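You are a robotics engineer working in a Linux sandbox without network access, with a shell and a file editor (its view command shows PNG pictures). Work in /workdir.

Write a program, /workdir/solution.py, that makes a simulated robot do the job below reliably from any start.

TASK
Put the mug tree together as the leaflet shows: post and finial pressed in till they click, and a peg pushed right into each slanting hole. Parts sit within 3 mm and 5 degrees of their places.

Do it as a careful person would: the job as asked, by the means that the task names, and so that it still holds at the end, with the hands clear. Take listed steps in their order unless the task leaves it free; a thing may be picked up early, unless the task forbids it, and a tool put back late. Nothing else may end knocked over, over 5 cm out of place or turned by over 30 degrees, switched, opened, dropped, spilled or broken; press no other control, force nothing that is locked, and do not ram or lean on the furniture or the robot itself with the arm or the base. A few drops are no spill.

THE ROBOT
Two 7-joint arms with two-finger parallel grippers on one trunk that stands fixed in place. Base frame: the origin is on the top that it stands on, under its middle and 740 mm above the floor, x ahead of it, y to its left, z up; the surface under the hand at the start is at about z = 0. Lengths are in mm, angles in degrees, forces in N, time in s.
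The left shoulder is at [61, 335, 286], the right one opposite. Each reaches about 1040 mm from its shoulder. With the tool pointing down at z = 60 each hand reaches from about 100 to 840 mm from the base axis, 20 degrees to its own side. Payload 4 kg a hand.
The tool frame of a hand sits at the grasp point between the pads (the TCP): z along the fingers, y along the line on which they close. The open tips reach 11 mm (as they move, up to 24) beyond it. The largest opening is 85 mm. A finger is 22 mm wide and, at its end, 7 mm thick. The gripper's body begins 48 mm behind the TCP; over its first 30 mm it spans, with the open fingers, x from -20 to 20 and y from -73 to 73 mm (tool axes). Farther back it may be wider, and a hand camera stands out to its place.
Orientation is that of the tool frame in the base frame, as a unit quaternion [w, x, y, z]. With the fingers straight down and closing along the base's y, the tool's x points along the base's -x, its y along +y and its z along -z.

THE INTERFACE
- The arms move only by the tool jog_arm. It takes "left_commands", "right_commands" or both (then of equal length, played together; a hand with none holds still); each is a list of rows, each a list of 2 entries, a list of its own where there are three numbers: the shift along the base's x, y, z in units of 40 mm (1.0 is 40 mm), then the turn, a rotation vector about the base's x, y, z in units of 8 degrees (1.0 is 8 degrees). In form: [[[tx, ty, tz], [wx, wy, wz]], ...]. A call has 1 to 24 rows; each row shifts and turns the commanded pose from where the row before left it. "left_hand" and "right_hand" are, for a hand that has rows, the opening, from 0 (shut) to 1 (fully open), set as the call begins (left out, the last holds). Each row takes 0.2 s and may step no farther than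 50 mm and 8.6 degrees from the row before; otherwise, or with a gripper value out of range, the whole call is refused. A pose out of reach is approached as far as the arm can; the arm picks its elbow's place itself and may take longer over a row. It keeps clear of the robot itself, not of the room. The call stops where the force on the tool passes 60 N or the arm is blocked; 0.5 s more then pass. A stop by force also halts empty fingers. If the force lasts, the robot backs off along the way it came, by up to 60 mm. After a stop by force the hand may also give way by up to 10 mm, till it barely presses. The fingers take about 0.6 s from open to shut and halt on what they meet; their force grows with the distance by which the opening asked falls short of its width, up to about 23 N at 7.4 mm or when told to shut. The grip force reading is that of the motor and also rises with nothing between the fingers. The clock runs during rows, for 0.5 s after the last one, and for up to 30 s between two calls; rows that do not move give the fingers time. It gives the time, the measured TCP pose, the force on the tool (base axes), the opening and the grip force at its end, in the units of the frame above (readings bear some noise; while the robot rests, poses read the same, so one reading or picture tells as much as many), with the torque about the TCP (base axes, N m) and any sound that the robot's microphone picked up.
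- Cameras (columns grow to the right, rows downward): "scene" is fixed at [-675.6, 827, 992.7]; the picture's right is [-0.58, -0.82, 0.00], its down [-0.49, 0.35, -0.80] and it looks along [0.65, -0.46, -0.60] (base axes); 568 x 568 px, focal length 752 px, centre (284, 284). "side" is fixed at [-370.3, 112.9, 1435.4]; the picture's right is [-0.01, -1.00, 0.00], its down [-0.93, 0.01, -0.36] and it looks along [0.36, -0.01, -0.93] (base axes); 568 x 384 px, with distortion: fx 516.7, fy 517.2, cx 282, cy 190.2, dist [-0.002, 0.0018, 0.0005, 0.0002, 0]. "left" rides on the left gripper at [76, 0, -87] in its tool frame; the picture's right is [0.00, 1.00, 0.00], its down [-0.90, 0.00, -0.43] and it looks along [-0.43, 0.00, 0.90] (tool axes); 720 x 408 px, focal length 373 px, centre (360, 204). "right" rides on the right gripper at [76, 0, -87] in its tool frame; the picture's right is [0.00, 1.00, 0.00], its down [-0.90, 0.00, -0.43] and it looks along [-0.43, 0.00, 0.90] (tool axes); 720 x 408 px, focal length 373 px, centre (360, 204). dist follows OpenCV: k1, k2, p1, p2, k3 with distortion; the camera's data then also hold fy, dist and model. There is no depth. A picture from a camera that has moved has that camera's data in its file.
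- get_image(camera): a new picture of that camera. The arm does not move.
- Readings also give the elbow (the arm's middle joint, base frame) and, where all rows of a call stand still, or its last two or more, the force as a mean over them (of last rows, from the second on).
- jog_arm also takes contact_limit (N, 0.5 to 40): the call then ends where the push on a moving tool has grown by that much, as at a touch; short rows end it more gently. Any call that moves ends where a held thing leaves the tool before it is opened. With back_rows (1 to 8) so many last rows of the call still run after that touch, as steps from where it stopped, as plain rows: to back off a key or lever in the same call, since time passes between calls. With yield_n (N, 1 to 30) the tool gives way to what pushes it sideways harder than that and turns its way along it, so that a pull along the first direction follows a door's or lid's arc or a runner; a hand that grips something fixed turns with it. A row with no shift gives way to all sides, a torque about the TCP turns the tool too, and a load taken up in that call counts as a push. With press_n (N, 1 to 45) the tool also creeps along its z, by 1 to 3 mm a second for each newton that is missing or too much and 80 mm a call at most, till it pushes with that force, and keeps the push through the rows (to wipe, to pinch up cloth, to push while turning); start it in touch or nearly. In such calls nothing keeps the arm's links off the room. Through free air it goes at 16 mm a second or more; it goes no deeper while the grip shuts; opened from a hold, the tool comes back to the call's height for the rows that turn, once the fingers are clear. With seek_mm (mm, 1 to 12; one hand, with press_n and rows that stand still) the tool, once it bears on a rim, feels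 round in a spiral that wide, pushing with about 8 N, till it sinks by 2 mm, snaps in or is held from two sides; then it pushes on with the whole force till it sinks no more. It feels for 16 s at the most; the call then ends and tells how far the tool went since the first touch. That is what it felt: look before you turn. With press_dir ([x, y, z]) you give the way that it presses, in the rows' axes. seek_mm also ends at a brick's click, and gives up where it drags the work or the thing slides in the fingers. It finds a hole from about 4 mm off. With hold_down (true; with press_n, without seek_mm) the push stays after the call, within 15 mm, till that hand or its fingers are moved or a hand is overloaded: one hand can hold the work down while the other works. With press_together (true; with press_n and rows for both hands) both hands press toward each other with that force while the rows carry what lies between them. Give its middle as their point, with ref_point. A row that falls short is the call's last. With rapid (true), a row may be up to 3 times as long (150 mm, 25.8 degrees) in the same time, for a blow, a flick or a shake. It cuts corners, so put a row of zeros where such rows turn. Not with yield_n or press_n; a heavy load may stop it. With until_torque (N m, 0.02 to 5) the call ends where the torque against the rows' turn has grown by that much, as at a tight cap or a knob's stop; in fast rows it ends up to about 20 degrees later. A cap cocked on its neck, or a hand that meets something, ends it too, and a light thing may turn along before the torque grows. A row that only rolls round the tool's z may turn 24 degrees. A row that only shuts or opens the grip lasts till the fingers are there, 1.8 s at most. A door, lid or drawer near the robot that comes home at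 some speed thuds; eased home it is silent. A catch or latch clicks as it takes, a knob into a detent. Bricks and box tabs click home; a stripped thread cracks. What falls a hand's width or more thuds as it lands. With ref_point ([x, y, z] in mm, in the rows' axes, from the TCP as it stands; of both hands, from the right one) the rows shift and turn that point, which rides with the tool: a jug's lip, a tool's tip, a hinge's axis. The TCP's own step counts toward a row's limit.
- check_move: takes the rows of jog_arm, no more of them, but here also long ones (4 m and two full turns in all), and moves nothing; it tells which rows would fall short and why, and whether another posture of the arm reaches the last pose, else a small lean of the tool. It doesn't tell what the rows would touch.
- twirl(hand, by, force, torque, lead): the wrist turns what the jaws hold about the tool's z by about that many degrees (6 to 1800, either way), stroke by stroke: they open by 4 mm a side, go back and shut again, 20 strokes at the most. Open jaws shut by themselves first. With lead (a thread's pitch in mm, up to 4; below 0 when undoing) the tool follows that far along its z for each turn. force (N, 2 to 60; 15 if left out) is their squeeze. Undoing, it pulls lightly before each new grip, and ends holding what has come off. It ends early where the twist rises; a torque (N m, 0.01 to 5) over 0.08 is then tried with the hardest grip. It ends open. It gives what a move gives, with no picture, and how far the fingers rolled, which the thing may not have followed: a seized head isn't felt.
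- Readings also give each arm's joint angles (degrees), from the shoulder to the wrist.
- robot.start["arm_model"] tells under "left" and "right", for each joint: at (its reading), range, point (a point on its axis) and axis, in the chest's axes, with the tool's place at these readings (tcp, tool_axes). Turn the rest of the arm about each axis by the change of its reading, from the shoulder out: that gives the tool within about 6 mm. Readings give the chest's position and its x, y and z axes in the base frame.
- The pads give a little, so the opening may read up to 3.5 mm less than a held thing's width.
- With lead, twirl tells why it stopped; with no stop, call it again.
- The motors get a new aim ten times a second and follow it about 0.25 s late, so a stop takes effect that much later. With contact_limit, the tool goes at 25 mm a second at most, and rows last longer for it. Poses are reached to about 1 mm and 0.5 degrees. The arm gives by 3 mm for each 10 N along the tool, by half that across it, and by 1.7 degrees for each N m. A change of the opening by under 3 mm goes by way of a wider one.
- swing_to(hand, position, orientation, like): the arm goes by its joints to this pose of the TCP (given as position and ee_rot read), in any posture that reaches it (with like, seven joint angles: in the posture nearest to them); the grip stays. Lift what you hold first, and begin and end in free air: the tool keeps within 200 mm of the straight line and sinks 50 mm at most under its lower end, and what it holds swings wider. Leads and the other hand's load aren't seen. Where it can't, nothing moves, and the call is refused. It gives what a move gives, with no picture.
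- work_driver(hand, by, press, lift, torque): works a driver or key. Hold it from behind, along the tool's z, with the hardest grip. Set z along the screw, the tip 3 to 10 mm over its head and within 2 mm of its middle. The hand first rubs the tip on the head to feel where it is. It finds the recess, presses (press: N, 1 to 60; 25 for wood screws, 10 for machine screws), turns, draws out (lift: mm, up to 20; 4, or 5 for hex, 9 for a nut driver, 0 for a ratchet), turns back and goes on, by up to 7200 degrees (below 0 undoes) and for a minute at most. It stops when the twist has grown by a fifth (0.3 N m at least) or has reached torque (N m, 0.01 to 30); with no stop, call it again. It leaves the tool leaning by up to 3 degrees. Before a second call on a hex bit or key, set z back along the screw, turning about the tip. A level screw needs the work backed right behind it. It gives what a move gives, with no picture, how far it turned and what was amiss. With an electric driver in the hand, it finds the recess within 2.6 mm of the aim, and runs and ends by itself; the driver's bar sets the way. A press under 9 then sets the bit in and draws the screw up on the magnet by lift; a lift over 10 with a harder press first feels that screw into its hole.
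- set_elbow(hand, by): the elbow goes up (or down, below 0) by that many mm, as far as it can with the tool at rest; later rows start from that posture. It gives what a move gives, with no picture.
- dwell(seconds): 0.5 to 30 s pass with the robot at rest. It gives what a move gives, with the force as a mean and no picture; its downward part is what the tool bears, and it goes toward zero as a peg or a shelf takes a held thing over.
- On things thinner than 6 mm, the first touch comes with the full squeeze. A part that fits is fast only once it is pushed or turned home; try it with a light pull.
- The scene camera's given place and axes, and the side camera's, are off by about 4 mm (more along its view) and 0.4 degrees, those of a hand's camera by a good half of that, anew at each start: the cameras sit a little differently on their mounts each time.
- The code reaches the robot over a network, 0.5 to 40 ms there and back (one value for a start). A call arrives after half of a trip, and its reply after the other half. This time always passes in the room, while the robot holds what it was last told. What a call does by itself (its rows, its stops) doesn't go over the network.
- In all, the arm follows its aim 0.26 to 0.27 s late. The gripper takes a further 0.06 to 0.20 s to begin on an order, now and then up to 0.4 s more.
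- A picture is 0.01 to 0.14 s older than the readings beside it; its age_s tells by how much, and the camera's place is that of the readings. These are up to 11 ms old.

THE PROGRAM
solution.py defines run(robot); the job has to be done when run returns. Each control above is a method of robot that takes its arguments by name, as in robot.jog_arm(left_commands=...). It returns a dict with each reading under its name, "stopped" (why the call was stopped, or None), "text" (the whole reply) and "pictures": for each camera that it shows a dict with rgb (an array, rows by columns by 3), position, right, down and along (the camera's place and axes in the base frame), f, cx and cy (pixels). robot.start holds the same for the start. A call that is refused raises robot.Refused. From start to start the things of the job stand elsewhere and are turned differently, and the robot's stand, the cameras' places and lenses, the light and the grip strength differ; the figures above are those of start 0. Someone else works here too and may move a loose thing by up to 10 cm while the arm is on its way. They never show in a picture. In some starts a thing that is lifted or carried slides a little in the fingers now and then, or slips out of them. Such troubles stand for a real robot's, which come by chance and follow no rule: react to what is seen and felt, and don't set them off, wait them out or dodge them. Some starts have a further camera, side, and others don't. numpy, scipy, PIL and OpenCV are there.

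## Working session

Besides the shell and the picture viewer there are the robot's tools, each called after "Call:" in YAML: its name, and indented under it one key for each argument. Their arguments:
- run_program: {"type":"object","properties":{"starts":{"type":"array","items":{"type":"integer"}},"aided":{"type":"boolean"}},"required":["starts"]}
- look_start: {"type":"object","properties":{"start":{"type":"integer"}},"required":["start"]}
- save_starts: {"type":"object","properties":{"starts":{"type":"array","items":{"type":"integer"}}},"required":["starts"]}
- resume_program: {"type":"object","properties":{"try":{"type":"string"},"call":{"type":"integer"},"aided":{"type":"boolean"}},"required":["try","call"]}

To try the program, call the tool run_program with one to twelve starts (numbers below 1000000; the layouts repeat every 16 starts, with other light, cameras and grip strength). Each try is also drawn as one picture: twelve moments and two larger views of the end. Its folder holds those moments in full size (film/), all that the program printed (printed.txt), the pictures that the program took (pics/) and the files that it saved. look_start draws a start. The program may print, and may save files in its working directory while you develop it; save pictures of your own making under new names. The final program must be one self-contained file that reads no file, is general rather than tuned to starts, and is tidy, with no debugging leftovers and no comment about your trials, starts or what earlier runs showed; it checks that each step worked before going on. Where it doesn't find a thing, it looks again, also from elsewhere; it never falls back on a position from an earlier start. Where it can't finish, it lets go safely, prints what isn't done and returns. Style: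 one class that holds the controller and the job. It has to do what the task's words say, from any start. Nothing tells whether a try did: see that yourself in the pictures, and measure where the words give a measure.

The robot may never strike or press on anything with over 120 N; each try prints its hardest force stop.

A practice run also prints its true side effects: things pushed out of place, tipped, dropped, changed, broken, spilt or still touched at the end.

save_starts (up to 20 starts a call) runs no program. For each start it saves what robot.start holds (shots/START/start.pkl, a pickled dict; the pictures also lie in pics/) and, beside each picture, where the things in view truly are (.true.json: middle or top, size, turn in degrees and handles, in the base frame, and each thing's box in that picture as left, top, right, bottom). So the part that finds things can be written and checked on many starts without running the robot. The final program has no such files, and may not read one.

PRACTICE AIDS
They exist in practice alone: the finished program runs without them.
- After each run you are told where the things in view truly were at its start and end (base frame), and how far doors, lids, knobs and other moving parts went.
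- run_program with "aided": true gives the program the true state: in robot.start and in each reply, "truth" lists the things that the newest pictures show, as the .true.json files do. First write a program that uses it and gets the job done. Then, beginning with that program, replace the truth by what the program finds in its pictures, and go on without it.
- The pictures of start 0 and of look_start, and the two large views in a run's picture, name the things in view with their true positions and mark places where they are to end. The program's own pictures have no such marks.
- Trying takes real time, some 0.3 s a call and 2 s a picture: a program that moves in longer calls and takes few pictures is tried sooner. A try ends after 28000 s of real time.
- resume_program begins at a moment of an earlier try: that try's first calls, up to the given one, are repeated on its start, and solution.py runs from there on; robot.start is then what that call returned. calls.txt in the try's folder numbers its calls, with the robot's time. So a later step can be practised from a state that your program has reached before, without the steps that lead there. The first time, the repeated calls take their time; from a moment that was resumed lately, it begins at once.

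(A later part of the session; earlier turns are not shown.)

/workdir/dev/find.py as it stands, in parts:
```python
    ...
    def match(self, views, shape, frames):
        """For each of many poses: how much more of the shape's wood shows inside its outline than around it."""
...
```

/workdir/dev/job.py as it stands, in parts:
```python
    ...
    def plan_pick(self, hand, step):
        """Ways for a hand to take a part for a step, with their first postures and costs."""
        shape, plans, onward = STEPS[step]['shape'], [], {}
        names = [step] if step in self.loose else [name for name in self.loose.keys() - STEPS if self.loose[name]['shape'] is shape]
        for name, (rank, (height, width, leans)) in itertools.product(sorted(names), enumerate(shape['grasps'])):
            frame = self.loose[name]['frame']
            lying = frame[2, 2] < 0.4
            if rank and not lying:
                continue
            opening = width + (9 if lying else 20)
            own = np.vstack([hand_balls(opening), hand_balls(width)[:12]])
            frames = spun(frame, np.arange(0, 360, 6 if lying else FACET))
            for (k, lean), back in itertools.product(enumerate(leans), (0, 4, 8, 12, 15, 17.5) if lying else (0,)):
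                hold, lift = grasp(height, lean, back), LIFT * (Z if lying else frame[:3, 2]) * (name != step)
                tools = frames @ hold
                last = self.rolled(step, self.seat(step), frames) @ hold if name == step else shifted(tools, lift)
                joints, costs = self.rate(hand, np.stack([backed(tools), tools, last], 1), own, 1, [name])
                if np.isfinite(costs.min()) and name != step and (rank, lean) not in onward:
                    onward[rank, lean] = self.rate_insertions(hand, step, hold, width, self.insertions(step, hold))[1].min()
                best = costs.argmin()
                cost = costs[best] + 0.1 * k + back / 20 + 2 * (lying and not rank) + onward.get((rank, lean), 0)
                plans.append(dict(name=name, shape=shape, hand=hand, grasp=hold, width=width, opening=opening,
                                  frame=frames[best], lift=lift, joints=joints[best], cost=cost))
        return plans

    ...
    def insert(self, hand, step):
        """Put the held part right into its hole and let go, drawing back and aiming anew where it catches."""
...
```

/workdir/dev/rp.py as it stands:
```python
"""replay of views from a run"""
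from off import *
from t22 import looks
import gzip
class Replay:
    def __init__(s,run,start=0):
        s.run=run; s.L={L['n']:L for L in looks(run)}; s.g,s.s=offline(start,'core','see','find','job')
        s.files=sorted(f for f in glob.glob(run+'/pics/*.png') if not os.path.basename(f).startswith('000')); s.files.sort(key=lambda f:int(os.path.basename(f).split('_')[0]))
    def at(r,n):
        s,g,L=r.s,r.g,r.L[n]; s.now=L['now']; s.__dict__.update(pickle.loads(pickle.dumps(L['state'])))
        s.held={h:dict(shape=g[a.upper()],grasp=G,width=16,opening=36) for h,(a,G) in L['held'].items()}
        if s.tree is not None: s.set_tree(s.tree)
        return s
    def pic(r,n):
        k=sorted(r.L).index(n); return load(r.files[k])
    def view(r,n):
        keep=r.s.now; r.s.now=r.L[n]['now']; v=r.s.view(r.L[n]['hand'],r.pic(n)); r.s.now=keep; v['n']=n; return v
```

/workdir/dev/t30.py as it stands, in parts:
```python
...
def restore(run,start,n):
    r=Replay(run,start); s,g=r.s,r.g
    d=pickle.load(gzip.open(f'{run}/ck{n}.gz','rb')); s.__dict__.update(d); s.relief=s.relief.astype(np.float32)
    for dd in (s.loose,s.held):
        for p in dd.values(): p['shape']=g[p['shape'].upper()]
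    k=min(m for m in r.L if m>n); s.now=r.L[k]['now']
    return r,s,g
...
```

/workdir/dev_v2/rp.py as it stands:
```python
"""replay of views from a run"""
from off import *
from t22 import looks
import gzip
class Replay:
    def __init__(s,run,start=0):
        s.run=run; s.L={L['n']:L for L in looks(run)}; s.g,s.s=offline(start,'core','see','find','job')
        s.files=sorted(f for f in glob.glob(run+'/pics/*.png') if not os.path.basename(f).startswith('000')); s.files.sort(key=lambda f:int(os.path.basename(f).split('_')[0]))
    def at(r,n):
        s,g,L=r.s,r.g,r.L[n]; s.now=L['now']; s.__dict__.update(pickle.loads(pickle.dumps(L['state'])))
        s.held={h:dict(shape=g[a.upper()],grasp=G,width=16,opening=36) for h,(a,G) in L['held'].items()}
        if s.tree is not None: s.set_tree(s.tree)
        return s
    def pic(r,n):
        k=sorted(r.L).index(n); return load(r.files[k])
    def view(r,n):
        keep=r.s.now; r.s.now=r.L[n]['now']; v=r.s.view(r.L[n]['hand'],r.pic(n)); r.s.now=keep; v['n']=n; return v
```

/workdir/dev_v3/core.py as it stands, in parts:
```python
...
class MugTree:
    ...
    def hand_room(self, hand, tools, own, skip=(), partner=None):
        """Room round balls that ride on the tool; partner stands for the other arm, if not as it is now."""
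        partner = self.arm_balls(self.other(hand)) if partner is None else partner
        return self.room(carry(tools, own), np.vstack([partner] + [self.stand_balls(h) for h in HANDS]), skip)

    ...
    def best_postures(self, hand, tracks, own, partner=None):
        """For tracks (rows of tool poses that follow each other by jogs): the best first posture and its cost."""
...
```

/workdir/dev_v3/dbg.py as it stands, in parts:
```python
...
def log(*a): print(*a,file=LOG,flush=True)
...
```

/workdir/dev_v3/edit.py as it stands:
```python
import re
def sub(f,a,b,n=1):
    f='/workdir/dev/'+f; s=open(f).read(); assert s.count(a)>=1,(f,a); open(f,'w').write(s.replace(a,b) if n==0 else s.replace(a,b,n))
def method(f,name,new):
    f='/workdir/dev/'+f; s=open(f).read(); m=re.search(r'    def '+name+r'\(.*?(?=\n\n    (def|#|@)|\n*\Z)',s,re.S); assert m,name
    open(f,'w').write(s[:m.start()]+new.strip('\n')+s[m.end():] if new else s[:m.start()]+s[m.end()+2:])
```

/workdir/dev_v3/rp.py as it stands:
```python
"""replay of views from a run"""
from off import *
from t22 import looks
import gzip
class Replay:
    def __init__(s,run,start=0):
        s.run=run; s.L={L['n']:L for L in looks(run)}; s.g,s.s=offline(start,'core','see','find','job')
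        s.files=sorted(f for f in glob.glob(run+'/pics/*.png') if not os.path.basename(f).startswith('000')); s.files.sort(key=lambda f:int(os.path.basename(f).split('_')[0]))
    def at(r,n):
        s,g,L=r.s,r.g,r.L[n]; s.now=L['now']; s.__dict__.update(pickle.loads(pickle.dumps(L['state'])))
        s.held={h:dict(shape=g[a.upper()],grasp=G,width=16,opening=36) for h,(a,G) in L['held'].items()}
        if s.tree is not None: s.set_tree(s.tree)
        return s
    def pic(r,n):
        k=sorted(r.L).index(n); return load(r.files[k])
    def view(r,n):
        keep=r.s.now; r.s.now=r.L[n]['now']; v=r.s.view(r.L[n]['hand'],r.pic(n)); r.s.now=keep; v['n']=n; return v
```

```bash
cd /workdir/dev && cat > t31.py <<'EOF'
from t30 import *
for run,st,n in (('/workdir/runs/030_start3',3,41),('/workdir/runs/030_start3',3,71)):
    r,s,g=restore(run,st,n)
    H=(s.relief>-2).argmax(2)*5
    i0,j0=(310+100)//5,(20+1150)//5
    print('x',np.arange(310,410,5))
    for j in range(j0,j0+20,1): print(j*5-1150,' '.join(f'{v:3d}' for v in H[i0:i0+20,j]),'|',''.join('b' if b else 'p' if p else '.' for b,p in zip(s.bare[i0:i0+20,j],s.paper[i0:i0+20,j])),' '.join(f'{v:2.0f}' for v in s.leaflets[i0+8:i0+20,j]))
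EOF
python3 t31.py
```

```text
x [310 315 320 325 330 335 340 345 350 355 360 365 370 375 380 385 390 395 400 405]
20   0   0   0   0   0   0   0   0   0   0   0   0   0   5  15  25  35  45  55  65 | bbbbbb.......ppppppp  0  0  0  0  0  5 15 25 34 44 54 64
25   0   0   0   0   0   0   0   0   0   0   0   0   0   5  15  25  35  45  55  65 | bbbbbb.......ppppppp  0  0  0  0  0  5 15 25 34 44 54 64
30   0   0   0   0   0   0   0   0   0   0   0   0   0   5  15  25  35  45  55  65 | bbbbbb.......ppppppp  0  0  0  0  0  5 15 25 34 44 54 64
35   0   0   0   0   0   0   0   0   0   0   0   0   0   0   5  15  25  35  45  55 | bbbbbbb......ppppppp  0  0  0  0  0  0  5 15 25 34 44 54
40   0   0   0   0   0   0   0   0   0   0   0   0   0   0  20   5  15  25  35  45 | bbbbbbb........ppppp  0  0  0  0  0  0  0  5 15 25 34 44
45   0   0   0   0   0   0   0   0   0   0   0   0   0   0  20   5  15  25  35  45 | bbbbbbb........ppppp  0  0  0  0  0  0  0  5 15 25 34 44
50   0   0   0   0   0   0   0   0   0   0   0   0   0   0  20  20   5  15  25  35 | bbbbbbb.........pppp  0  0  0  0  0  0  0  0  5 15 25 34
55   0   0   0   0   0   0   0   0   0   0   0   0   0   0  20  20   5  15  25  35 | bbbbbbbb........pppp  0  0  0  0  0  0  0  0  5 15 25 34
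60   0   0   0   0   0   0   0   0   0   0   0   0   0   0  60  40   5  15  25  35 | bbbbbbb.........pppp  0  0  0  0  0  0  0  0  5 15 25 34
65   0   0   0   0   0   0   0   0   0   0   0   0   0   0  60  60   5  15  25  35 | bbbbbbb.........pppp  0  0  0  0  0  0  0  0  5 15 25 34
70   0   0   0   0   0   0   0   0   0   0   0   0   0   0  60  60   5  15  25  35 | bbbbbbb.........p..p  0  0  0  0  0  0  0  0  5 15 25 34
75   0   0   0   0   0   0   0   0   0   0   0   0   0   0  60  60   5  15  25  35 | bbbbbbb.........p...  0  0  0  0  0  0  0  0  5 15 25 34
80   0   0   0   0   0   0   0   0   0   0   0   0   0   0  60  60   5  15  25  35 | bbbbbbb.............  0  0  0  0  0  0  0  0  5 15 25 34
85   0   0   0   0   0   0   0   0   0   0   0   0   0   0   0  60   5  15  25  35 | bbbbbbb.............  0  0  0  0  0  0  0  0  5 15 25 34
90   0   0   0   0   0   0   0   0   0   0   0   0   0   0  60  60   5  15  25  35 | bbbbbbbb............  0  0  0  0  0  0  0  0  5 15 25 34
95   0   0   0   0   0   0   0   0   0   0   0   0   0   0   0  60   5  15  25  35 | bbbbbbbb...........p  0  0  0  0  0  0  0  0  5 15 25 34
100   0   0   0   0   0   0   0   0   0   0   0   0   0   0   0  40   5  15  25  35 | bbbbbbbb..........pp  0  0  0  0  0  0  0  0  5 15 25 34
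105   0   0   0   0   0   0   0   0   0   0   0   0   0   0   0  20   5  15  25  35 | bbbbbbbb..........pp  0  0  0  0  0  0  0  0  5 15 25 34
110   0   0   0   0   0   0   0   0   0   0   0   0   0   0   0  20   5  15  25  35 | bbbbbbbb..........pp  0  0  0  0  0  0  0  0  5 15 25 34
115   0   0   0   0   0   0   0   0   0   0   0   0   0   0   0  20   5  15  25  35 | bbbbbbbb.........p.p  0  0  0  0  0  0  0  0  5 15 25 34
x [310 315 320 325 330 335 340 345 350 355 360 365 370 375 380 385 390 395 400 405]
20   0   0   0   0   0   0   0   0   0   0   0   0   0   5  15  25  35  45  55  65 | bbbbbb.......ppppppp  0  0  0  0  0  5 15 25 34 44 54 64
25   0   0   0   0   0   0   0   0   0   0   0   0   0   5  15  25  35  45  55  65 | bbbbbb.......ppppppp  0  0  0  0  0  5 15 25 34 44 54 64
30   0   0   0   0   0   0   0   0   0   0   0   0   0   5  15  25  35  45  55  65 | bbbbbb.......ppppppp  0  0  0  0  0  5 15 25 34 44 54 64
35   0   0   0   0   0   0   0   0   0   0   0   0   0   5  15  25  35  45  55  65 | bbbbbbb......ppppppp  0  0  0  0  0  5 15 25 34 44 54 64
40   0   0   0   0   0   0   0   0   0   0   0   0   0   5  15  25  35  45  55  65 | bbbbbbb......ppppppp  0  0  0  0  0  5 15 25 34 44 54 64
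45   0   0   0   0   0   0   0   0   0   0   0   0   0   5  15  25  35  45  55  65 | bbbbbbb......ppppppp  0  0  0  0  0  5 15 25 34 44 54 64
50   0   0   0   0   0   0   0   0   0   0   0   0   0   5  15  25  35  45  55  65 | bbbbbbb......ppppppp  0  0  0  0  0  5 15 25 34 44 54 64
55   0   0   0   0   0   0   0   0   0   0   0   0   0   0   5  15  25  35  45  55 | bbbbbbbb......pppppp  0  0  0  0  0  0  5 15 25 34 44 54
60   0   0   0   0   0   0   0   0   0   0   0   0   0   0   5  15  25  35  45  55 | bbbbbbb.......pppppp  0  0  0  0  0  0  5 15 25 34 44 54
65   0   0   0   0   0   0   0   0   0   0   0   0   0   0   5  15  25  35  45  55 | bbbbbbb.......pppppp  0  0  0  0  0  0  5 15 25 34 44 54
70   0   0   0   0   0   0   0   0   0   0   0   0   0   0   5  15  25  35  45  55 | bbbbbbb........pp..p  0  0  0  0  0  0  5 15 25 34 44 54
75   0   0   0   0   0   0   0   0   0   0   0   0   0   0   5  15  25  35  45  55 | bbbbbbb.........p...  0  0  0  0  0  0  5 15 25 34 44 54
80   0   0   0   0   0   0   0   0   0   0   0   0   0   0   5  15  25  35  45  55 | bbbbbbb.............  0  0  0  0  0  0  5 15 25 34 44 54
85   0   0   0   0   0   0   0   0   0   0   0   0   0   0   5  15  25  35  45  55 | bbbbbbb.............  0  0  0  0  0  0  5 15 25 34 44 54
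90   0   0   0   0   0   0   0   0   0   0   0   0   0   0   5  15  25  35  45  55 | bbbbbbbb............  0  0  0  0  0  0  5 15 25 34 44 54
95   0   0   0   0   0   0   0   0   0   0   0   0   0   0   5  15  25  35  45  55 | bbbbbbbb...........p  0  0  0  0  0  0  5 15 25 34 44 54
100   0   0   0   0   0   0   0   0   0   0   0   0   0   0   5  15  25  35  45  55 | bbbbbbbb..........pp  0  0  0  0  0  0  5 15 25 34 44 54
105   0   0   0   0   0   0   0   0   0   0   0   0   0   0   5  15  25  35  45  55 | bbbbbbbb.........ppp  0  0  0  0  0  0  5 15 25 34 44 54
110   0   0   0   0   0   0   0   0   0   0   0   0   0   0   5  15  25  35  45  55 | bbbbbbbb.......p..pp  0  0  0  0  0  0  5 15 25 34 44 54
115   0   0   0   0   0   0   0   0   0   0   0   0   0   0   5  15  25  35  45  55 | bbbbbbbb.......p.ppp  0  0  0  0  0  0  5 15 25 34 44 54
```

```bash
cd /workdir && cat > /tmp/ed.py <<'EOF'
import sys; sys.path.insert(0,'/workdir/dev')
from edit import *
method('core.py','rate','''
    def rate(self, hand, tracks, own, margin, skip=(), partner=None, give=0.0):
        """The best first posture for each track, and a cost that is steep below a margin and infinite beyond its give."""
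        joints, costs, room = np.zeros((len(tracks), 7)), np.full(len(tracks), np.inf), np.full(len(tracks), np.inf)
        for k in np.argsort(tracks[..., 2, 3].mean(0)):
            if np.any(clear := room > margin - give):
                room[clear] = np.minimum(room[clear], self.hand_room(hand, tracks[clear, k], own, skip, partner))
        if np.any(clear := room > margin - give):
            joints[clear], costs[clear] = self.best_postures(hand, tracks[clear], own, partner)
        return joints, costs + 5 / np.clip(room - margin + 2, 2, 40) + np.maximum(margin - room, 0)
''')
sub('job.py',"own, 1, [name])","own, 1, [name], give=6)")
EOF
python3 /tmp/ed.py && ./mk.sh ck; (for i in $(seq 1 60); do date; free -m | sed -n 2p; ps -eo rss,pcpu,cmd --sort=-rss | head -4 | cut -c1-120; sleep 30; done > /tmp/mon.txt 2>&1 &)
```

```text
(no output)
```

Call:
run_program:
  starts: [1,2,4,11,14,15]
  aided: true

```text
start 1: the program ran to its end; ended at 822 s after 495 calls; force stops 0; side effects: none; picture: runs/031_start1/film.png
truly, at the start (base frame, mm): mug tree foot middle [238.0, 18.0, 11.0], turned 88.0 degrees; maple peg middle [-2.0, 160.0, 45.0], turned -80.0 degrees; maple peg middle [7.0, 107.0, 45.0], turned -80.0 degrees; maple peg middle [52.0, 170.0, 45.0], turned -80.0 degrees; maple peg middle [61.0, 117.0, 45.0], turned -80.0 degrees; maple peg middle [106.0, 179.0, 45.0], turned -80.0 degrees; maple peg middle [115.0, 126.0, 45.0], turned -80.0 degrees; mug tree post middle [249.0, -107.0, 120.0], turned 127.0 degrees; maple finial middle [17.0, -127.0, 32.0], turned -86.0 degrees; leaflet middle [446.0, -40.0, 133.0], turned -84.0 degrees; leaflet middle [447.0, 570.0, 133.0], turned -90.0 degrees; yellow pen blank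 middle [255.0, 420.0, 40.0], turned -90.0 degrees; end bushing middle [207.0, 420.0, 27.0], turned -90.0 degrees; knurled mandrel nut middle [198.0, 345.0, 8.0], turned -90.0 degrees; right peg board middle [183.0, 420.0, 20.0], turned -90.0 degrees; black spacer middle [159.0, 420.0, 25.0], turned -90.0 degrees
truly, at the end (base frame, mm): mug tree foot middle [240.0, 16.0, 11.0], turned 87.0 degrees; maple peg middle [239.0, 58.0, 111.0], turned 1.0 degrees; maple peg middle [242.0, -27.0, 111.0], turned 0.0 degrees; maple peg middle [204.0, -7.0, 219.0], turned -41.0 degrees; maple peg middle [277.0, -5.0, 165.0], turned 47.0 degrees; maple peg middle [276.0, 39.0, 219.0], turned 139.0 degrees; maple peg middle [202.0, 35.0, 165.0], turned -30.0 degrees; mug tree post middle [240.0, 16.0, 126.0], turned 92.0 degrees; maple finial middle [240.0, 16.0, 260.0], turned -54.0 degrees; yellow pen blank middle [255.0, 420.0, 40.0], turned -90.0 degrees; leaflet middle [447.0, 570.0, 133.0], turned -90.0 degrees; end bushing middle [207.0, 420.0, 27.0], turned -90.0 degrees; black spacer middle [159.0, 420.0, 25.0], turned -90.0 degrees; knurled mandrel nut middle [198.0, 345.0, 8.0], turned -90.0 degrees; right peg board middle [183.0, 420.0, 20.0], turned -90.0 degrees
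Looking again, since the post is not to be seen in the hand.
The mug tree is put together.

start 2: the program ran to its end; ended at 1030 s after 559 calls; force stops 0; side effects: none; picture: runs/031_start2/film.png
truly, at the start (base frame, mm): mug tree foot middle [172.0, 40.0, 11.0], turned -71.0 degrees; maple peg middle [158.0, 284.0, 45.0], turned -98.0 degrees; maple peg middle [150.0, 230.0, 45.0], turned -98.0 degrees; maple peg middle [212.0, 276.0, 45.0], turned -98.0 degrees; maple peg middle [205.0, 223.0, 45.0], turned -98.0 degrees; maple peg middle [267.0, 268.0, 45.0], turned -98.0 degrees; maple peg middle [259.0, 215.0, 45.0], turned -98.0 degrees; mug tree post middle [269.0, -228.0, 120.0], turned -71.0 degrees; maple finial middle [33.0, -187.0, 32.0], turned -64.0 degrees; leaflet middle [491.0, 38.0, 133.0], turned -79.0 degrees; leaflet middle [447.0, 570.0, 133.0], turned -90.0 degrees; dowel board middle [208.0, 249.0, 9.0], turned -98.0 degrees; yellow pen blank middle [255.0, 420.0, 40.0], turned -90.0 degrees; end bushing middle [207.0, 420.0, 27.0], turned -90.0 degrees; purple pen blank middle [255.0, 720.0, 44.0], turned -90.0 degrees; knurled mandrel nut middle [198.0, 345.0, 8.0], turned -90.0 degrees
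truly, at the end (base frame, mm): mug tree foot middle [176.0, 37.0, 11.0], turned -102.0 degrees; maple peg middle [135.0, 23.0, 219.0], turned -55.0 degrees; maple peg middle [208.0, 8.0, 165.0], turned 142.0 degrees; maple peg middle [217.0, 50.0, 219.0], turned 108.0 degrees; maple peg middle [144.0, 65.0, 165.0], turned -118.0 degrees; maple peg middle [186.0, 78.0, 111.0], turned -97.0 degrees; maple peg middle [167.0, -5.0, 111.0], turned -12.0 degrees; mug tree post middle [176.0, 37.0, 126.0], turned -102.0 degrees; maple finial middle [176.0, 37.0, 260.0], turned -47.0 degrees; yellow pen blank middle [255.0, 420.0, 40.0], turned -90.0 degrees; leaflet middle [447.0, 570.0, 133.0], turned -90.0 degrees; end bushing middle [207.0, 420.0, 27.0], turned -90.0 degrees; black spacer middle [159.0, 420.0, 25.0], turned -90.0 degrees; knurled mandrel nut middle [198.0, 345.0, 8.0], turned -90.0 degrees; right peg board middle [183.0, 420.0, 20.0], turned -90.0 degrees
The mug tree is put together.

start 4: the program ran to its end; ended at 1629 s after 850 calls; force stops 0; side effects: none; picture: runs/031_start4/film.png
truly, at the start (base frame, mm): mug tree foot middle [189.0, 7.0, 11.0], turned 172.0 degrees; maple peg middle [124.0, 214.0, 45.0], turned -101.0 degrees; maple peg middle [113.0, 161.0, 45.0], turned -101.0 degrees; maple peg middle [178.0, 203.0, 45.0], turned -101.0 degrees; maple peg middle [167.0, 150.0, 45.0], turned -101.0 degrees; maple peg middle [232.0, 192.0, 45.0], turned -101.0 degrees; maple peg middle [221.0, 139.0, 45.0], turned -101.0 degrees; mug tree post middle [263.0, -209.0, 120.0], turned 148.0 degrees; maple finial middle [68.0, -145.0, 32.0], turned -113.0 degrees; leaflet middle [470.0, 116.0, 133.0],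 turned -83.0 degrees; leaflet middle [447.0, 570.0, 133.0], turned -90.0 degrees; yellow pen blank middle [255.0, 420.0, 40.0], turned -90.0 degrees; end bushing middle [207.0, 420.0, 27.0], turned -90.0 degrees; knurled mandrel nut middle [198.0, 345.0, 8.0], turned -90.0 degrees; right peg board middle [183.0, 420.0, 20.0], turned -90.0 degrees; black spacer middle [159.0, 420.0, 25.0], turned -90.0 degrees
truly, at the end (base frame, mm): mug tree foot middle [177.0, 2.0, 11.0], turned 170.0 degrees; maple peg middle [180.0, 44.0, 219.0], turned -168.0 degrees; maple peg middle [45.0, 41.0, 7.0], turned 39.0 degrees; maple peg middle [138.0, -17.0, 165.0], turned -42.0 degrees; maple peg middle [215.0, 21.0, 165.0], turned 117.0 degrees; maple peg middle [142.0, 26.0, 111.0], turned -81.0 degrees; maple peg middle [212.0, -22.0, 111.0], turned 55.0 degrees; mug tree post middle [177.0, 2.0, 126.0], turned 147.0 degrees; maple finial middle [68.0, -145.0, 32.0], turned -113.0 degrees; yellow pen blank middle [255.0, 420.0, 40.0], turned -90.0 degrees; end bushing middle [207.0, 420.0, 27.0], turned -90.0 degrees; leaflet middle [447.0, 570.0, 133.0], turned -90.0 degrees; knurled mandrel nut middle [198.0, 345.0, 8.0], turned -90.0 degrees; black spacer middle [159.0, 420.0, 25.0], turned -90.0 degrees; right peg board middle [183.0, 420.0, 20.0], turned -90.0 degrees
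Looking again, since the tree is not where it was.
Looking again, since the tree is not where it was.
Looking again, since the peg is not where it was.
Looking again, since the left arm finds no way to take the upper peg 2.
Looking again, since the left arm finds no way to take the upper peg 2.
Looking again, since the left arm finds no way to take the upper peg 2.
Looking again, since the left arm finds no way to take the upper peg 2.
Not done: upper peg 2, finial.

start 11: the program ran to its end; ended at 2536 s after 1210 calls; force stops 0; side effects: none; picture: runs/031_start11/film.png
truly, at the start (base frame, mm): mug tree foot middle [144.0, 45.0, 11.0], turned 95.0 degrees; maple peg middle [42.0, 227.0, 45.0], turned -83.0 degrees; maple peg middle [48.0, 174.0, 45.0], turned -83.0 degrees; maple peg middle [96.0, 234.0, 45.0], turned -83.0 degrees; maple peg middle [103.0, 180.0, 45.0], turned -83.0 degrees; maple peg middle [151.0, 240.0, 45.0], turned -83.0 degrees; maple peg middle [157.0, 186.0, 45.0], turned -83.0 degrees; mug tree post middle [278.0, -48.0, 120.0], turned 140.0 degrees; maple finial middle [59.0, -107.0, 32.0], turned -87.0 degrees; leaflet middle [472.0, 75.0, 133.0], turned -84.0 degrees; leaflet middle [447.0, 570.0, 133.0], turned -90.0 degrees; purple pen blank middle [255.0, 720.0, 44.0], turned -90.0 degrees; yellow pen blank middle [255.0, 420.0, 40.0], turned -90.0 degrees; left peg board middle [183.0, 720.0, 20.0], turned -90.0 degrees; right peg board middle [183.0, 420.0, 20.0], turned -90.0 degrees; knurled mandrel nut middle [198.0, 345.0, 8.0], turned -90.0 degrees
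truly, at the end (base frame, mm): mug tree foot middle [148.0, 43.0, 11.0], turned 107.0 degrees; maple peg middle [112.0, 20.0, 165.0], turned 107.0 degrees; maple peg middle [147.0, 85.0, 219.0], turned 19.0 degrees; maple peg middle [184.0, 66.0, 165.0], turned -153.0 degrees; maple peg middle [110.0, 62.0, 111.0], turned -117.0 degrees; maple peg middle [318.0, 436.0, 7.0], turned -175.0 degrees; maple peg middle [186.0, 23.0, 111.0], turned 62.0 degrees; mug tree post middle [148.0, 43.0, 126.0], turned 152.0 degrees; maple finial middle [59.0, -107.0, 32.0], turned -87.0 degrees; yellow pen blank middle [255.0, 420.0, 40.0], turned -90.0 degrees; leaflet middle [447.0, 570.0, 133.0], turned -90.0 degrees; end bushing middle [207.0, 420.0, 27.0], turned -90.0 degrees; black spacer middle [159.0, 420.0, 25.0], turned -90.0 degrees; knurled mandrel nut middle [198.0, 345.0, 8.0], turned -90.0 degrees; right peg board middle [183.0, 420.0, 20.0], turned -90.0 degrees
Looking again, since the tree is not where it was.
Looking again, since stopped (left hand): the held thing left the tool; the commanded pose is now the measured one.
Looking again, since the tree is not where it was.
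Looking again, since the peg is not where it was.
Looking again, since the peg is not where it was.
Looking again, since stopped in row 6 (right hand): the force on the tool changed by as much as was asked; the commanded pose now lies on the row's line, as far along as the tool got.
Looking again, since stopped in row 6 (left hand): the force on the tool changed by as much as was asked; the commanded pose now lies on the row's line, as far along as the tool got.
Looking again, since stopped in row 1 (left hand): the force on the tool changed by as much as was asked; the commanded pose now lies on the row's line, as far along as the tool got.
Looking again, since stopped in row 1 (left hand): the force on the tool changed by as much as was asked; the commanded pose now lies on the row's line, as far along as the tool got.
Looking again, since stopped in row 6 (left hand): the force on the tool changed by as much as was asked; the commanded pose now lies on the row's line, as far along as the tool got.
Looking again, since stopped in row 6 (left hand): the force on the tool changed by as much as was asked; the commanded pose now lies on the row's line, as far along as the tool got.
Not done: upper peg 2, finial.

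start 14: the program ran to its end; ended at 849 s after 455 calls; force stops 1, the hardest at 60 N; side effects: none; picture: runs/031_start14/film.png
truly, at the start (base frame, mm): mug tree foot middle [158.0, 12.0, 11.0], turned 73.0 degrees; maple peg middle [136.0, 263.0, 45.0], turned -94.0 degrees; maple peg middle [132.0, 209.0, 45.0], turned -94.0 degrees; maple peg middle [191.0, 259.0, 45.0], turned -94.0 degrees; maple peg middle [187.0, 205.0, 45.0], turned -94.0 degrees; maple peg middle [245.0, 255.0, 45.0], turned -94.0 degrees; maple peg middle [241.0, 201.0, 45.0], turned -94.0 degrees; mug tree post middle [183.0, -170.0, 122.0], turned -93.0 degrees; maple finial middle [103.0, -166.0, 32.0], turned -93.0 degrees; leaflet middle [442.0, 64.0, 133.0], turned -94.0 degrees; leaflet middle [397.0, 570.0, 133.0], turned -90.0 degrees; yellow pen blank middle [205.0, 420.0, 40.0], turned -90.0 degrees; end bushing middle [157.0, 420.0, 27.0], turned -90.0 degrees; dowel board middle [189.0, 232.0, 9.0], turned -94.0 degrees; post board middle [148.0, -168.0, 9.0], turned -93.0 degrees; right peg board middle [133.0, 420.0, 20.0], turned -90.0 degrees
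truly, at the end (base frame, mm): mug tree foot middle [255.0, 337.0, 20.0], turned -170.0 degrees; maple peg middle [137.0, 264.0, 45.0], turned -94.0 degrees; maple peg middle [6.0, 142.0, 7.0], turned -153.0 degrees; maple peg middle [284.0, 398.0, 167.0], turned 150.0 degrees; maple peg middle [228.0, 328.0, 177.0], turned 33.0 degrees; maple peg middle [338.0, 340.0, 17.0], turned -167.0 degrees; maple peg middle [167.0, 351.0, 7.0], turned 5.0 degrees; mug tree post middle [257.0, 355.0, 134.0], turned -9.0 degrees; maple finial middle [103.0, -166.0, 32.0], turned -93.0 degrees; purple pen blank middle [205.0, 720.0, 44.0], turned -90.0 degrees; leaflet middle [404.0, 571.0, 133.0], turned -88.0 degrees; leaflet middle [442.0, 64.0, 133.0], turned -94.0 degrees; left peg board middle [133.0, 720.0, 20.0], turned -90.0 degrees
Looking again, since stopped (right hand): the force on the tool passed its limit at 60 N (the readings are from after the stop); the commanded pose is now the measured one.
Looking again, since the tree is not where it was.
Looking again, since the tree is not where it was.
Looking again, since the tree is not where it was.
Looking again, since the tree is not where it was.
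Looking again, since the tree is not where it was.
Looking again, since the tree is not where it was.
Not done: upper peg 1, upper peg 2, finial.

start 15: the program ran to its end; ended at 752 s after 410 calls; force stops 0; side effects: mt peg0 is still touched; picture: runs/031_start15/film.png
truly, at the start (base frame, mm): mug tree foot middle [205.0, -441.0, 11.0], turned -22.0 degrees; maple peg middle [148.0, -241.0, 45.0], turned -78.0 degrees; maple peg middle [159.0, -293.0, 45.0], turned -78.0 degrees; maple peg middle [201.0, -229.0, 45.0], turned -78.0 degrees; maple peg middle [213.0, -282.0, 45.0], turned -78.0 degrees; maple peg middle [255.0, -218.0, 45.0], turned -78.0 degrees; maple peg middle [267.0, -270.0, 45.0], turned -78.0 degrees; mug tree post middle [214.0, -722.0, 120.0], turned 105.0 degrees; maple finial middle [114.0, -778.0, 24.0], turned -180.0 degrees; leaflet middle [447.0, 70.0, 133.0], turned -90.0 degrees; leaflet middle [449.0, -496.0, 133.0], turned -80.0 degrees; yellow pen blank middle [255.0, -80.0, 40.0], turned -90.0 degrees; end bushing middle [207.0, -80.0, 27.0], turned -90.0 degrees; right peg board middle [183.0, -80.0, 20.0], turned -90.0 degrees; black spacer middle [159.0, -80.0, 25.0], turned -90.0 degrees; knurled mandrel nut middle [198.0, -155.0, 8.0], turned -90.0 degrees
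truly, at the end (base frame, mm): mug tree foot middle [324.0, -737.0, 11.0], turned -107.0 degrees; maple peg middle [254.0, -734.0, 403.0], turned -85.0 degrees; maple peg middle [159.0, -293.0, 45.0], turned -78.0 degrees; maple peg middle [364.0, -721.0, 165.0], turned 120.0 degrees; maple peg middle [282.0, -750.0, 165.0], turned -80.0 degrees; maple peg middle [292.0, -707.0, 111.0], turned -160.0 degrees; maple peg middle [355.0, -767.0, 111.0], turned 167.0 degrees; mug tree post middle [324.0, -737.0, 126.0], turned -41.0 degrees; maple finial middle [114.0, -778.0, 24.0], turned -180.0 degrees; leaflet middle [449.0, -496.0, 133.0], turned -80.0 degrees; post board middle [125.0, -649.0, 9.0], turned -102.0 degrees; dowel board middle [207.0, -255.0, 9.0], turned -78.0 degrees
Looking again, since the tree is not where it was.
Looking again, since the left arm finds no way to stand aside.
Looking again, since the right arm finds no way to stand aside.
Looking again, since the right arm finds no way to stand aside.
Looking again, since the right arm finds no way to stand aside.
Could not clear away, since the right arm finds no way to put the part down.
Could not clear away, since the right arm finds no way to stand aside.
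Not done: upper peg 1, upper peg 2, finial.
```

```bash
cd /workdir; sed -n 60,72p /tmp/mon.txt; cat > dev/sum.py <<'EOF'
import sys,re,glob
for r in sorted(glob.glob(f'/workdir/runs/{sys.argv[1]}_start*')):
    L=open(r+'/log.txt').read().split('\n'); print('==',r.split('/')[-1], 'carry',sum(l.startswith('> carry_out') for l in L),'offer',sum(l.startswith('> offer') for l in L),'draw',sum(l.startswith('> draw_out') for l in L),'survey',sum(l.startswith('> survey') for l in L),'inspect',sum(l.startswith('> inspect') for l in L), [l[l.find(']')+1:][:36] for l in L if l.startswith('END')])
    last={}; cur=''
    for i,l in enumerate(L):
        if l.startswith('> '): cur=l
        if l.startswith('FAILED') or l.startswith('Traceback'): print('  ',i,l[:150],'|',cur)
        if l.startswith('  judge'):
            m=re.match(r'  judge (.*?) (OK |BAD)(.*)',l); last[m[1]]=m[2]+m[3]
            if m[2]=='BAD' and len(sys.argv)>2: print('  ',i,l[8:130],'|',cur[:20])
    print('   final:',' | '.join(v[:3].strip()+' '+' '.join(re.findall(r'sag (\S+) aside (\S+)',v)[0])+' '+'/'.join((re.findall(r'tilt (\S+) roll (\S+)',v) or [()])[0]) for k,v in last.items() if 'peg' in k))
EOF
python3 dev/sum.py 031 v
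```

```text
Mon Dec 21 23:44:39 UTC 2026
Mem:            3987        1828        1952          13         430        2158
  RSS %CPU CMD
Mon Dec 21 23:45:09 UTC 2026
Mem:            3987        1780        1989          13         441        2206
  RSS %CPU CMD
== 031_start1 carry 11 offer 10 draw 1 survey 2 inspect 3 [' 1110.2932298183441 102.807114897 [(']
   61 FAILED offer the post is not to be seen in the hand | > offer right post call 52 t=111.6
   236 lower peg 2 BAD [ 0.2 -0.1  0.5] sag 4.04 aside +0.47 TRUE tilt 59 roll +10.6 tree [(0.1)] | > slide left lower p
   316 middle peg 1 BAD [0.3 0.3 0.9] sag 4.47 aside -0.83 TRUE tilt 60 roll -14.3 tree [(0.3)] | > slide right middle
   final: OK 3.44 -0.59 59/-5.5 | OK 3.15 +0.53 58/-1.8 | OK 3.47 +0.89 58/+3.3 | OK 3.38 -0.22 58/-1.3 | OK 3.39 -0.20 58/-0.6 | OK 3.50 +0.23 58/-0.1
== 031_start11 carry 28 offer 8 draw 2 survey 11 inspect 11 [" 3027.185618162155 489.2192366 [('fo"]
   216 lower peg 2 BAD [0.3 0.  0.5] sag 4.00 aside +0.57 TRUE tilt 59 roll +9.6 tree [(-0.2)] | > slide right lower 
   297 FAILED slide the tree is not where it was | > slide left middle peg 1 call 247 t=439.1
   308 FAILED survey stopped (left hand): the held thing left the tool; the commanded pose is now the measured one | > survey call 253 t=452.7
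   400 middle peg 1 BAD [0.6 0.1 0.2] sag 3.81 aside -0.28 TRUE tilt 59 roll +6.4 tree [(0.3)] | > slide right middle
   478 FAILED slide the tree is not where it was | > slide right middle peg 2 call 395 t=713.6
   521 lower peg 1 BAD [0.4 0.2 0.6] sag 3.84 aside +0.14 TRUE tilt 58 roll +0.9 tree [(0.1)] | > inspect call 418 t
   522 lower peg 2 BAD [0.6 0.3 0.8] sag 4.53 aside -0.26 TRUE tilt 59 roll +8.3 tree [(0.1)] | > inspect call 418 t
   557 lower peg 1 BAD [ 0.4 -0.   0.4] sag 4.40 aside -0.22 TRUE tilt 60 roll -13.4 tree [(-0.2)] | > slide right lower 
   631 FAILED fetch the peg is not where it was | > fetch middle peg 2 call 511 t=953.8
   682 lower peg 2 BAD [ 0.3 -0.3  1.1] sag 3.95 aside -0.97 TRUE tilt 58 roll +1.5 tree [(0.3)] | > inspect call 545 t
   710 lower peg 2 BAD [ 0.4 -0.3  0.3] sag 3.98 aside +0.36 TRUE tilt 59 roll -9.8 tree [(0.5)] | > slide right lower 
   740 lower peg 2 BAD [ 0.4  0.1 -0.1] sag 4.56 aside +0.36 TRUE tilt 60 roll +12.1 tree [(-0.1)] | > slide left lower p
   787 FAILED fetch the peg is not where it was | > fetch middle peg 2 call 639 t=1240.5
   840 lower peg 1 BAD [0.5 0.4 0.6] sag 4.09 aside +1.24 TRUE tilt 59 roll +11.2 tree [(-0.2)] | > inspect call 676 t
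   842 middle peg 1 BAD [ 0.4 -0.4  0.4] sag 4.62 aside -1.01 TRUE tilt 60 roll -14.6 tree [(-0.2)] | > inspect call 676 t
   949 middle peg 2 BAD [0.5 0.1 0.3] sag 3.95 aside +1.18 TRUE tilt 59 roll +8.4 tree [(0.5)] | > slide left middle 
   1001 FAILED fetch stopped in row 6 (right hand): the force on the tool changed by as much as was asked; the commanded pose now lies on the row's line, as f | > fetch upper peg 1 call 810 t=1622.3
   1112 upper peg 1 BAD [ 0.2 -0.1  0.4] sag 4.79 aside +0.16 TRUE tilt 60 roll +14.8 tree [(1.4)] | > slide right upper 
   1162 FAILED fetch stopped in row 6 (left hand): the force on the tool changed by as much as was asked; the commanded pose now lies on the row's line, as fa | > fetch upper peg 2 call 945 t=1924.6
   1244 FAILED fetch stopped in row 1 (left hand): the force on the tool changed by as much as was asked; the commanded pose now lies on the row's line, as fa | > fetch upper peg 2 call 1012 t=2086.7
   1319 FAILED fetch stopped in row 1 (left hand): the force on the tool changed by as much as was asked; the commanded pose now lies on the row's line, as fa | > fetch upper peg 2 call 1076 t=2234.1
   1390 FAILED fetch stopped in row 6 (left hand): the force on the tool changed by as much as was asked; the commanded pose now lies on the row's line, as fa | > fetch upper peg 2 call 1137 t=2366.8
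   1462 FAILED fetch stopped in row 6 (left hand): the force on the tool changed by as much as was asked; the commanded pose now lies on the row's line, as fa | > fetch upper peg 2 call 1197 t=2508.7
   final: OK 3.51 -0.61 58/-1.4 | OK 3.81 -0.53 58/+0.6 | OK 3.46 -0.55 58/-2.7 | OK 3.53 +0.43 58/+3.0 | OK 3.46 +1.22 58/+1.3
== 031_start14 carry 7 offer 7 draw 1 survey 7 inspect 3 [' 1091.9117226600647 114.142796975 [(']
   35 FAILED survey stopped (right hand): the force on the tool passed its limit at 60 N (the readings are from after the stop); the commanded pose is now t | > survey call 2 t=2.4
   197 FAILED slide the tree is not where it was | > slide left lower peg 1 call 174 t=365.4
   463 FAILED slide the tree is not where it was | > slide left upper peg 1 call 382 t=711.8
   482 FAILED survey the tree is not where it was | > survey call 387 t=721.9
   501 FAILED survey the tree is not where it was | > survey call 403 t=755.6
   520 FAILED survey the tree is not where it was | > survey call 419 t=782.5
   534 FAILED survey the tree is not where it was | > survey call 433 t=808.6
   final: OK 3.39 -0.18 58/-0.3 | OK 3.44 -0.15 58/+0.7 | OK 3.52 -0.33 58/-0.1 | OK 3.30 -1.25 58/-0.3
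== 031_start15 carry 6 offer 7 draw 1 survey 2 inspect 4 [" 929.6794724464417 98.210414038 [('f"]
   450 FAILED slide the tree is not where it was | > slide right upper peg 1 call 381 t=687.5
   479 FAILED inspect the left arm finds no way to stand aside | > inspect call 402 t=732.6
   486 FAILED put_back the right arm finds no way to put the part down | > put_back right call 410 t=752.5
   final: OK 3.61 -1.09 58/-2.2 | OK 3.37 -0.57 58/-1.2 | OK 3.29 +0.09 58/-1.3 | OK 3.51 +0.71 58/-0.5
== 031_start2 carry 12 offer 8 draw 0 survey 1 inspect 7 [' 1308.3189134597778 137.576221386 [(']
   434 lower peg 2 BAD [ 0.2 -0.1  0.3] sag 4.79 aside -0.84 TRUE tilt 60 roll -14.5 tree [(-0.0)] | > inspect call 340 t
   435 middle peg 1 BAD [ 0.  -0.3  0.5] sag 4.65 aside +2.36 TRUE tilt 60 roll -14.9 tree [(-0.0)] | > inspect call 340 t
   516 middle peg 2 BAD [ 0.2 -0.1  0.4] sag 4.11 aside +0.10 TRUE tilt 59 roll -9.6 tree [(0.8)] | > inspect call 401 t
   638 middle peg 2 BAD [ 0.6 -0.2  0.4] sag 4.04 aside -0.19 TRUE tilt 59 roll +8.4 tree [(0.3)] | > inspect call 497 t
   final: OK 3.44 -0.25 58/+0.5 | OK 3.69 +1.18 58/+2.8 | OK 3.47 +0.13 58/+2.4 | OK 3.48 -0.73 59/-4.6 | OK 3.42 -0.28 58/+0.5 | OK 3.51 -0.69 58/+0.3
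== 031_start4 carry 21 offer 10 draw 4 survey 7 inspect 7 [' 2000.5470144748688 244.701410341 [(']
   135 lower peg 1 BAD [ 0.3 -0.2  0.4] sag 4.81 aside +0.32 TRUE tilt 60 roll +14.3 tree [(-0.3)] | > slide right lower 
   284 FAILED slide the tree is not where it was | > slide left middle peg 1 call 234 t=380.7
   361 middle peg 1 BAD [0.6 0.2 0.4] sag 4.94 aside -0.08 TRUE tilt 60 roll +14.8 tree [(0.6)] | > slide left middle 
   457 middle peg 2 BAD [ 0.2 -0.3  0.3] sag 3.93 aside -0.19 TRUE tilt 59 roll -9.5 tree [(0.2)] | > slide right middle
   489 middle peg 2 BAD [ 0.1 -0.2  0.3] sag 4.50 aside +0.19 TRUE tilt 60 roll +13.6 tree [(0.7)] | > slide right middle
   566 FAILED slide the tree is not where it was | > slide left upper peg 1 call 457 t=756.9
   609 lower peg 2 BAD [ 0.8 -0.6 -0.2] sag 4.71 aside +0.85 TRUE tilt 60 roll -14.3 tree [(1.8)] | > inspect call 476 t
   692 upper peg 1 BAD [ 0.5 -0.3  0. ] sag 4.63 aside -1.50 TRUE tilt 60 roll -14.2 tree [(0.4)] | > slide left upper p
   736 FAILED fetch the peg is not where it was | > fetch upper peg 2 call 585 t=993.4
   791 lower peg 1 BAD [ 0.8 -0.3  0.4] sag 4.94 aside +0.15 TRUE tilt 60 roll -13.7 tree [(1.9)] | > inspect call 624 t
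   793 middle peg 1 BAD [ 0.6 -0.2  0.3] sag 4.29 aside +0.46 TRUE tilt 59 roll +12.2 tree [(1.9)] | > inspect call 624 t
   862 FAILED fetch the left arm finds no way to take the upper peg 2 | > fetch upper peg 2 call 690 t=1221.4
   927 FAILED fetch the left arm finds no way to take the upper peg 2 | > fetch upper peg 2 call 743 t=1339.2
   991 FAILED fetch the left arm finds no way to take the upper peg 2 | > fetch upper peg 2 call 795 t=1478.7
   1056 FAILED fetch the left arm finds no way to take the upper peg 2 | > fetch upper peg 2 call 848 t=1616.6
   final: OK 3.51 +0.10 58/-1.3 | OK 3.72 +1.01 58/+1.4 | OK 3.49 -1.17 58/+0.5 | OK 3.77 -0.02 59/+8.2 | OK 3.37 -0.15 58/-1.1
```

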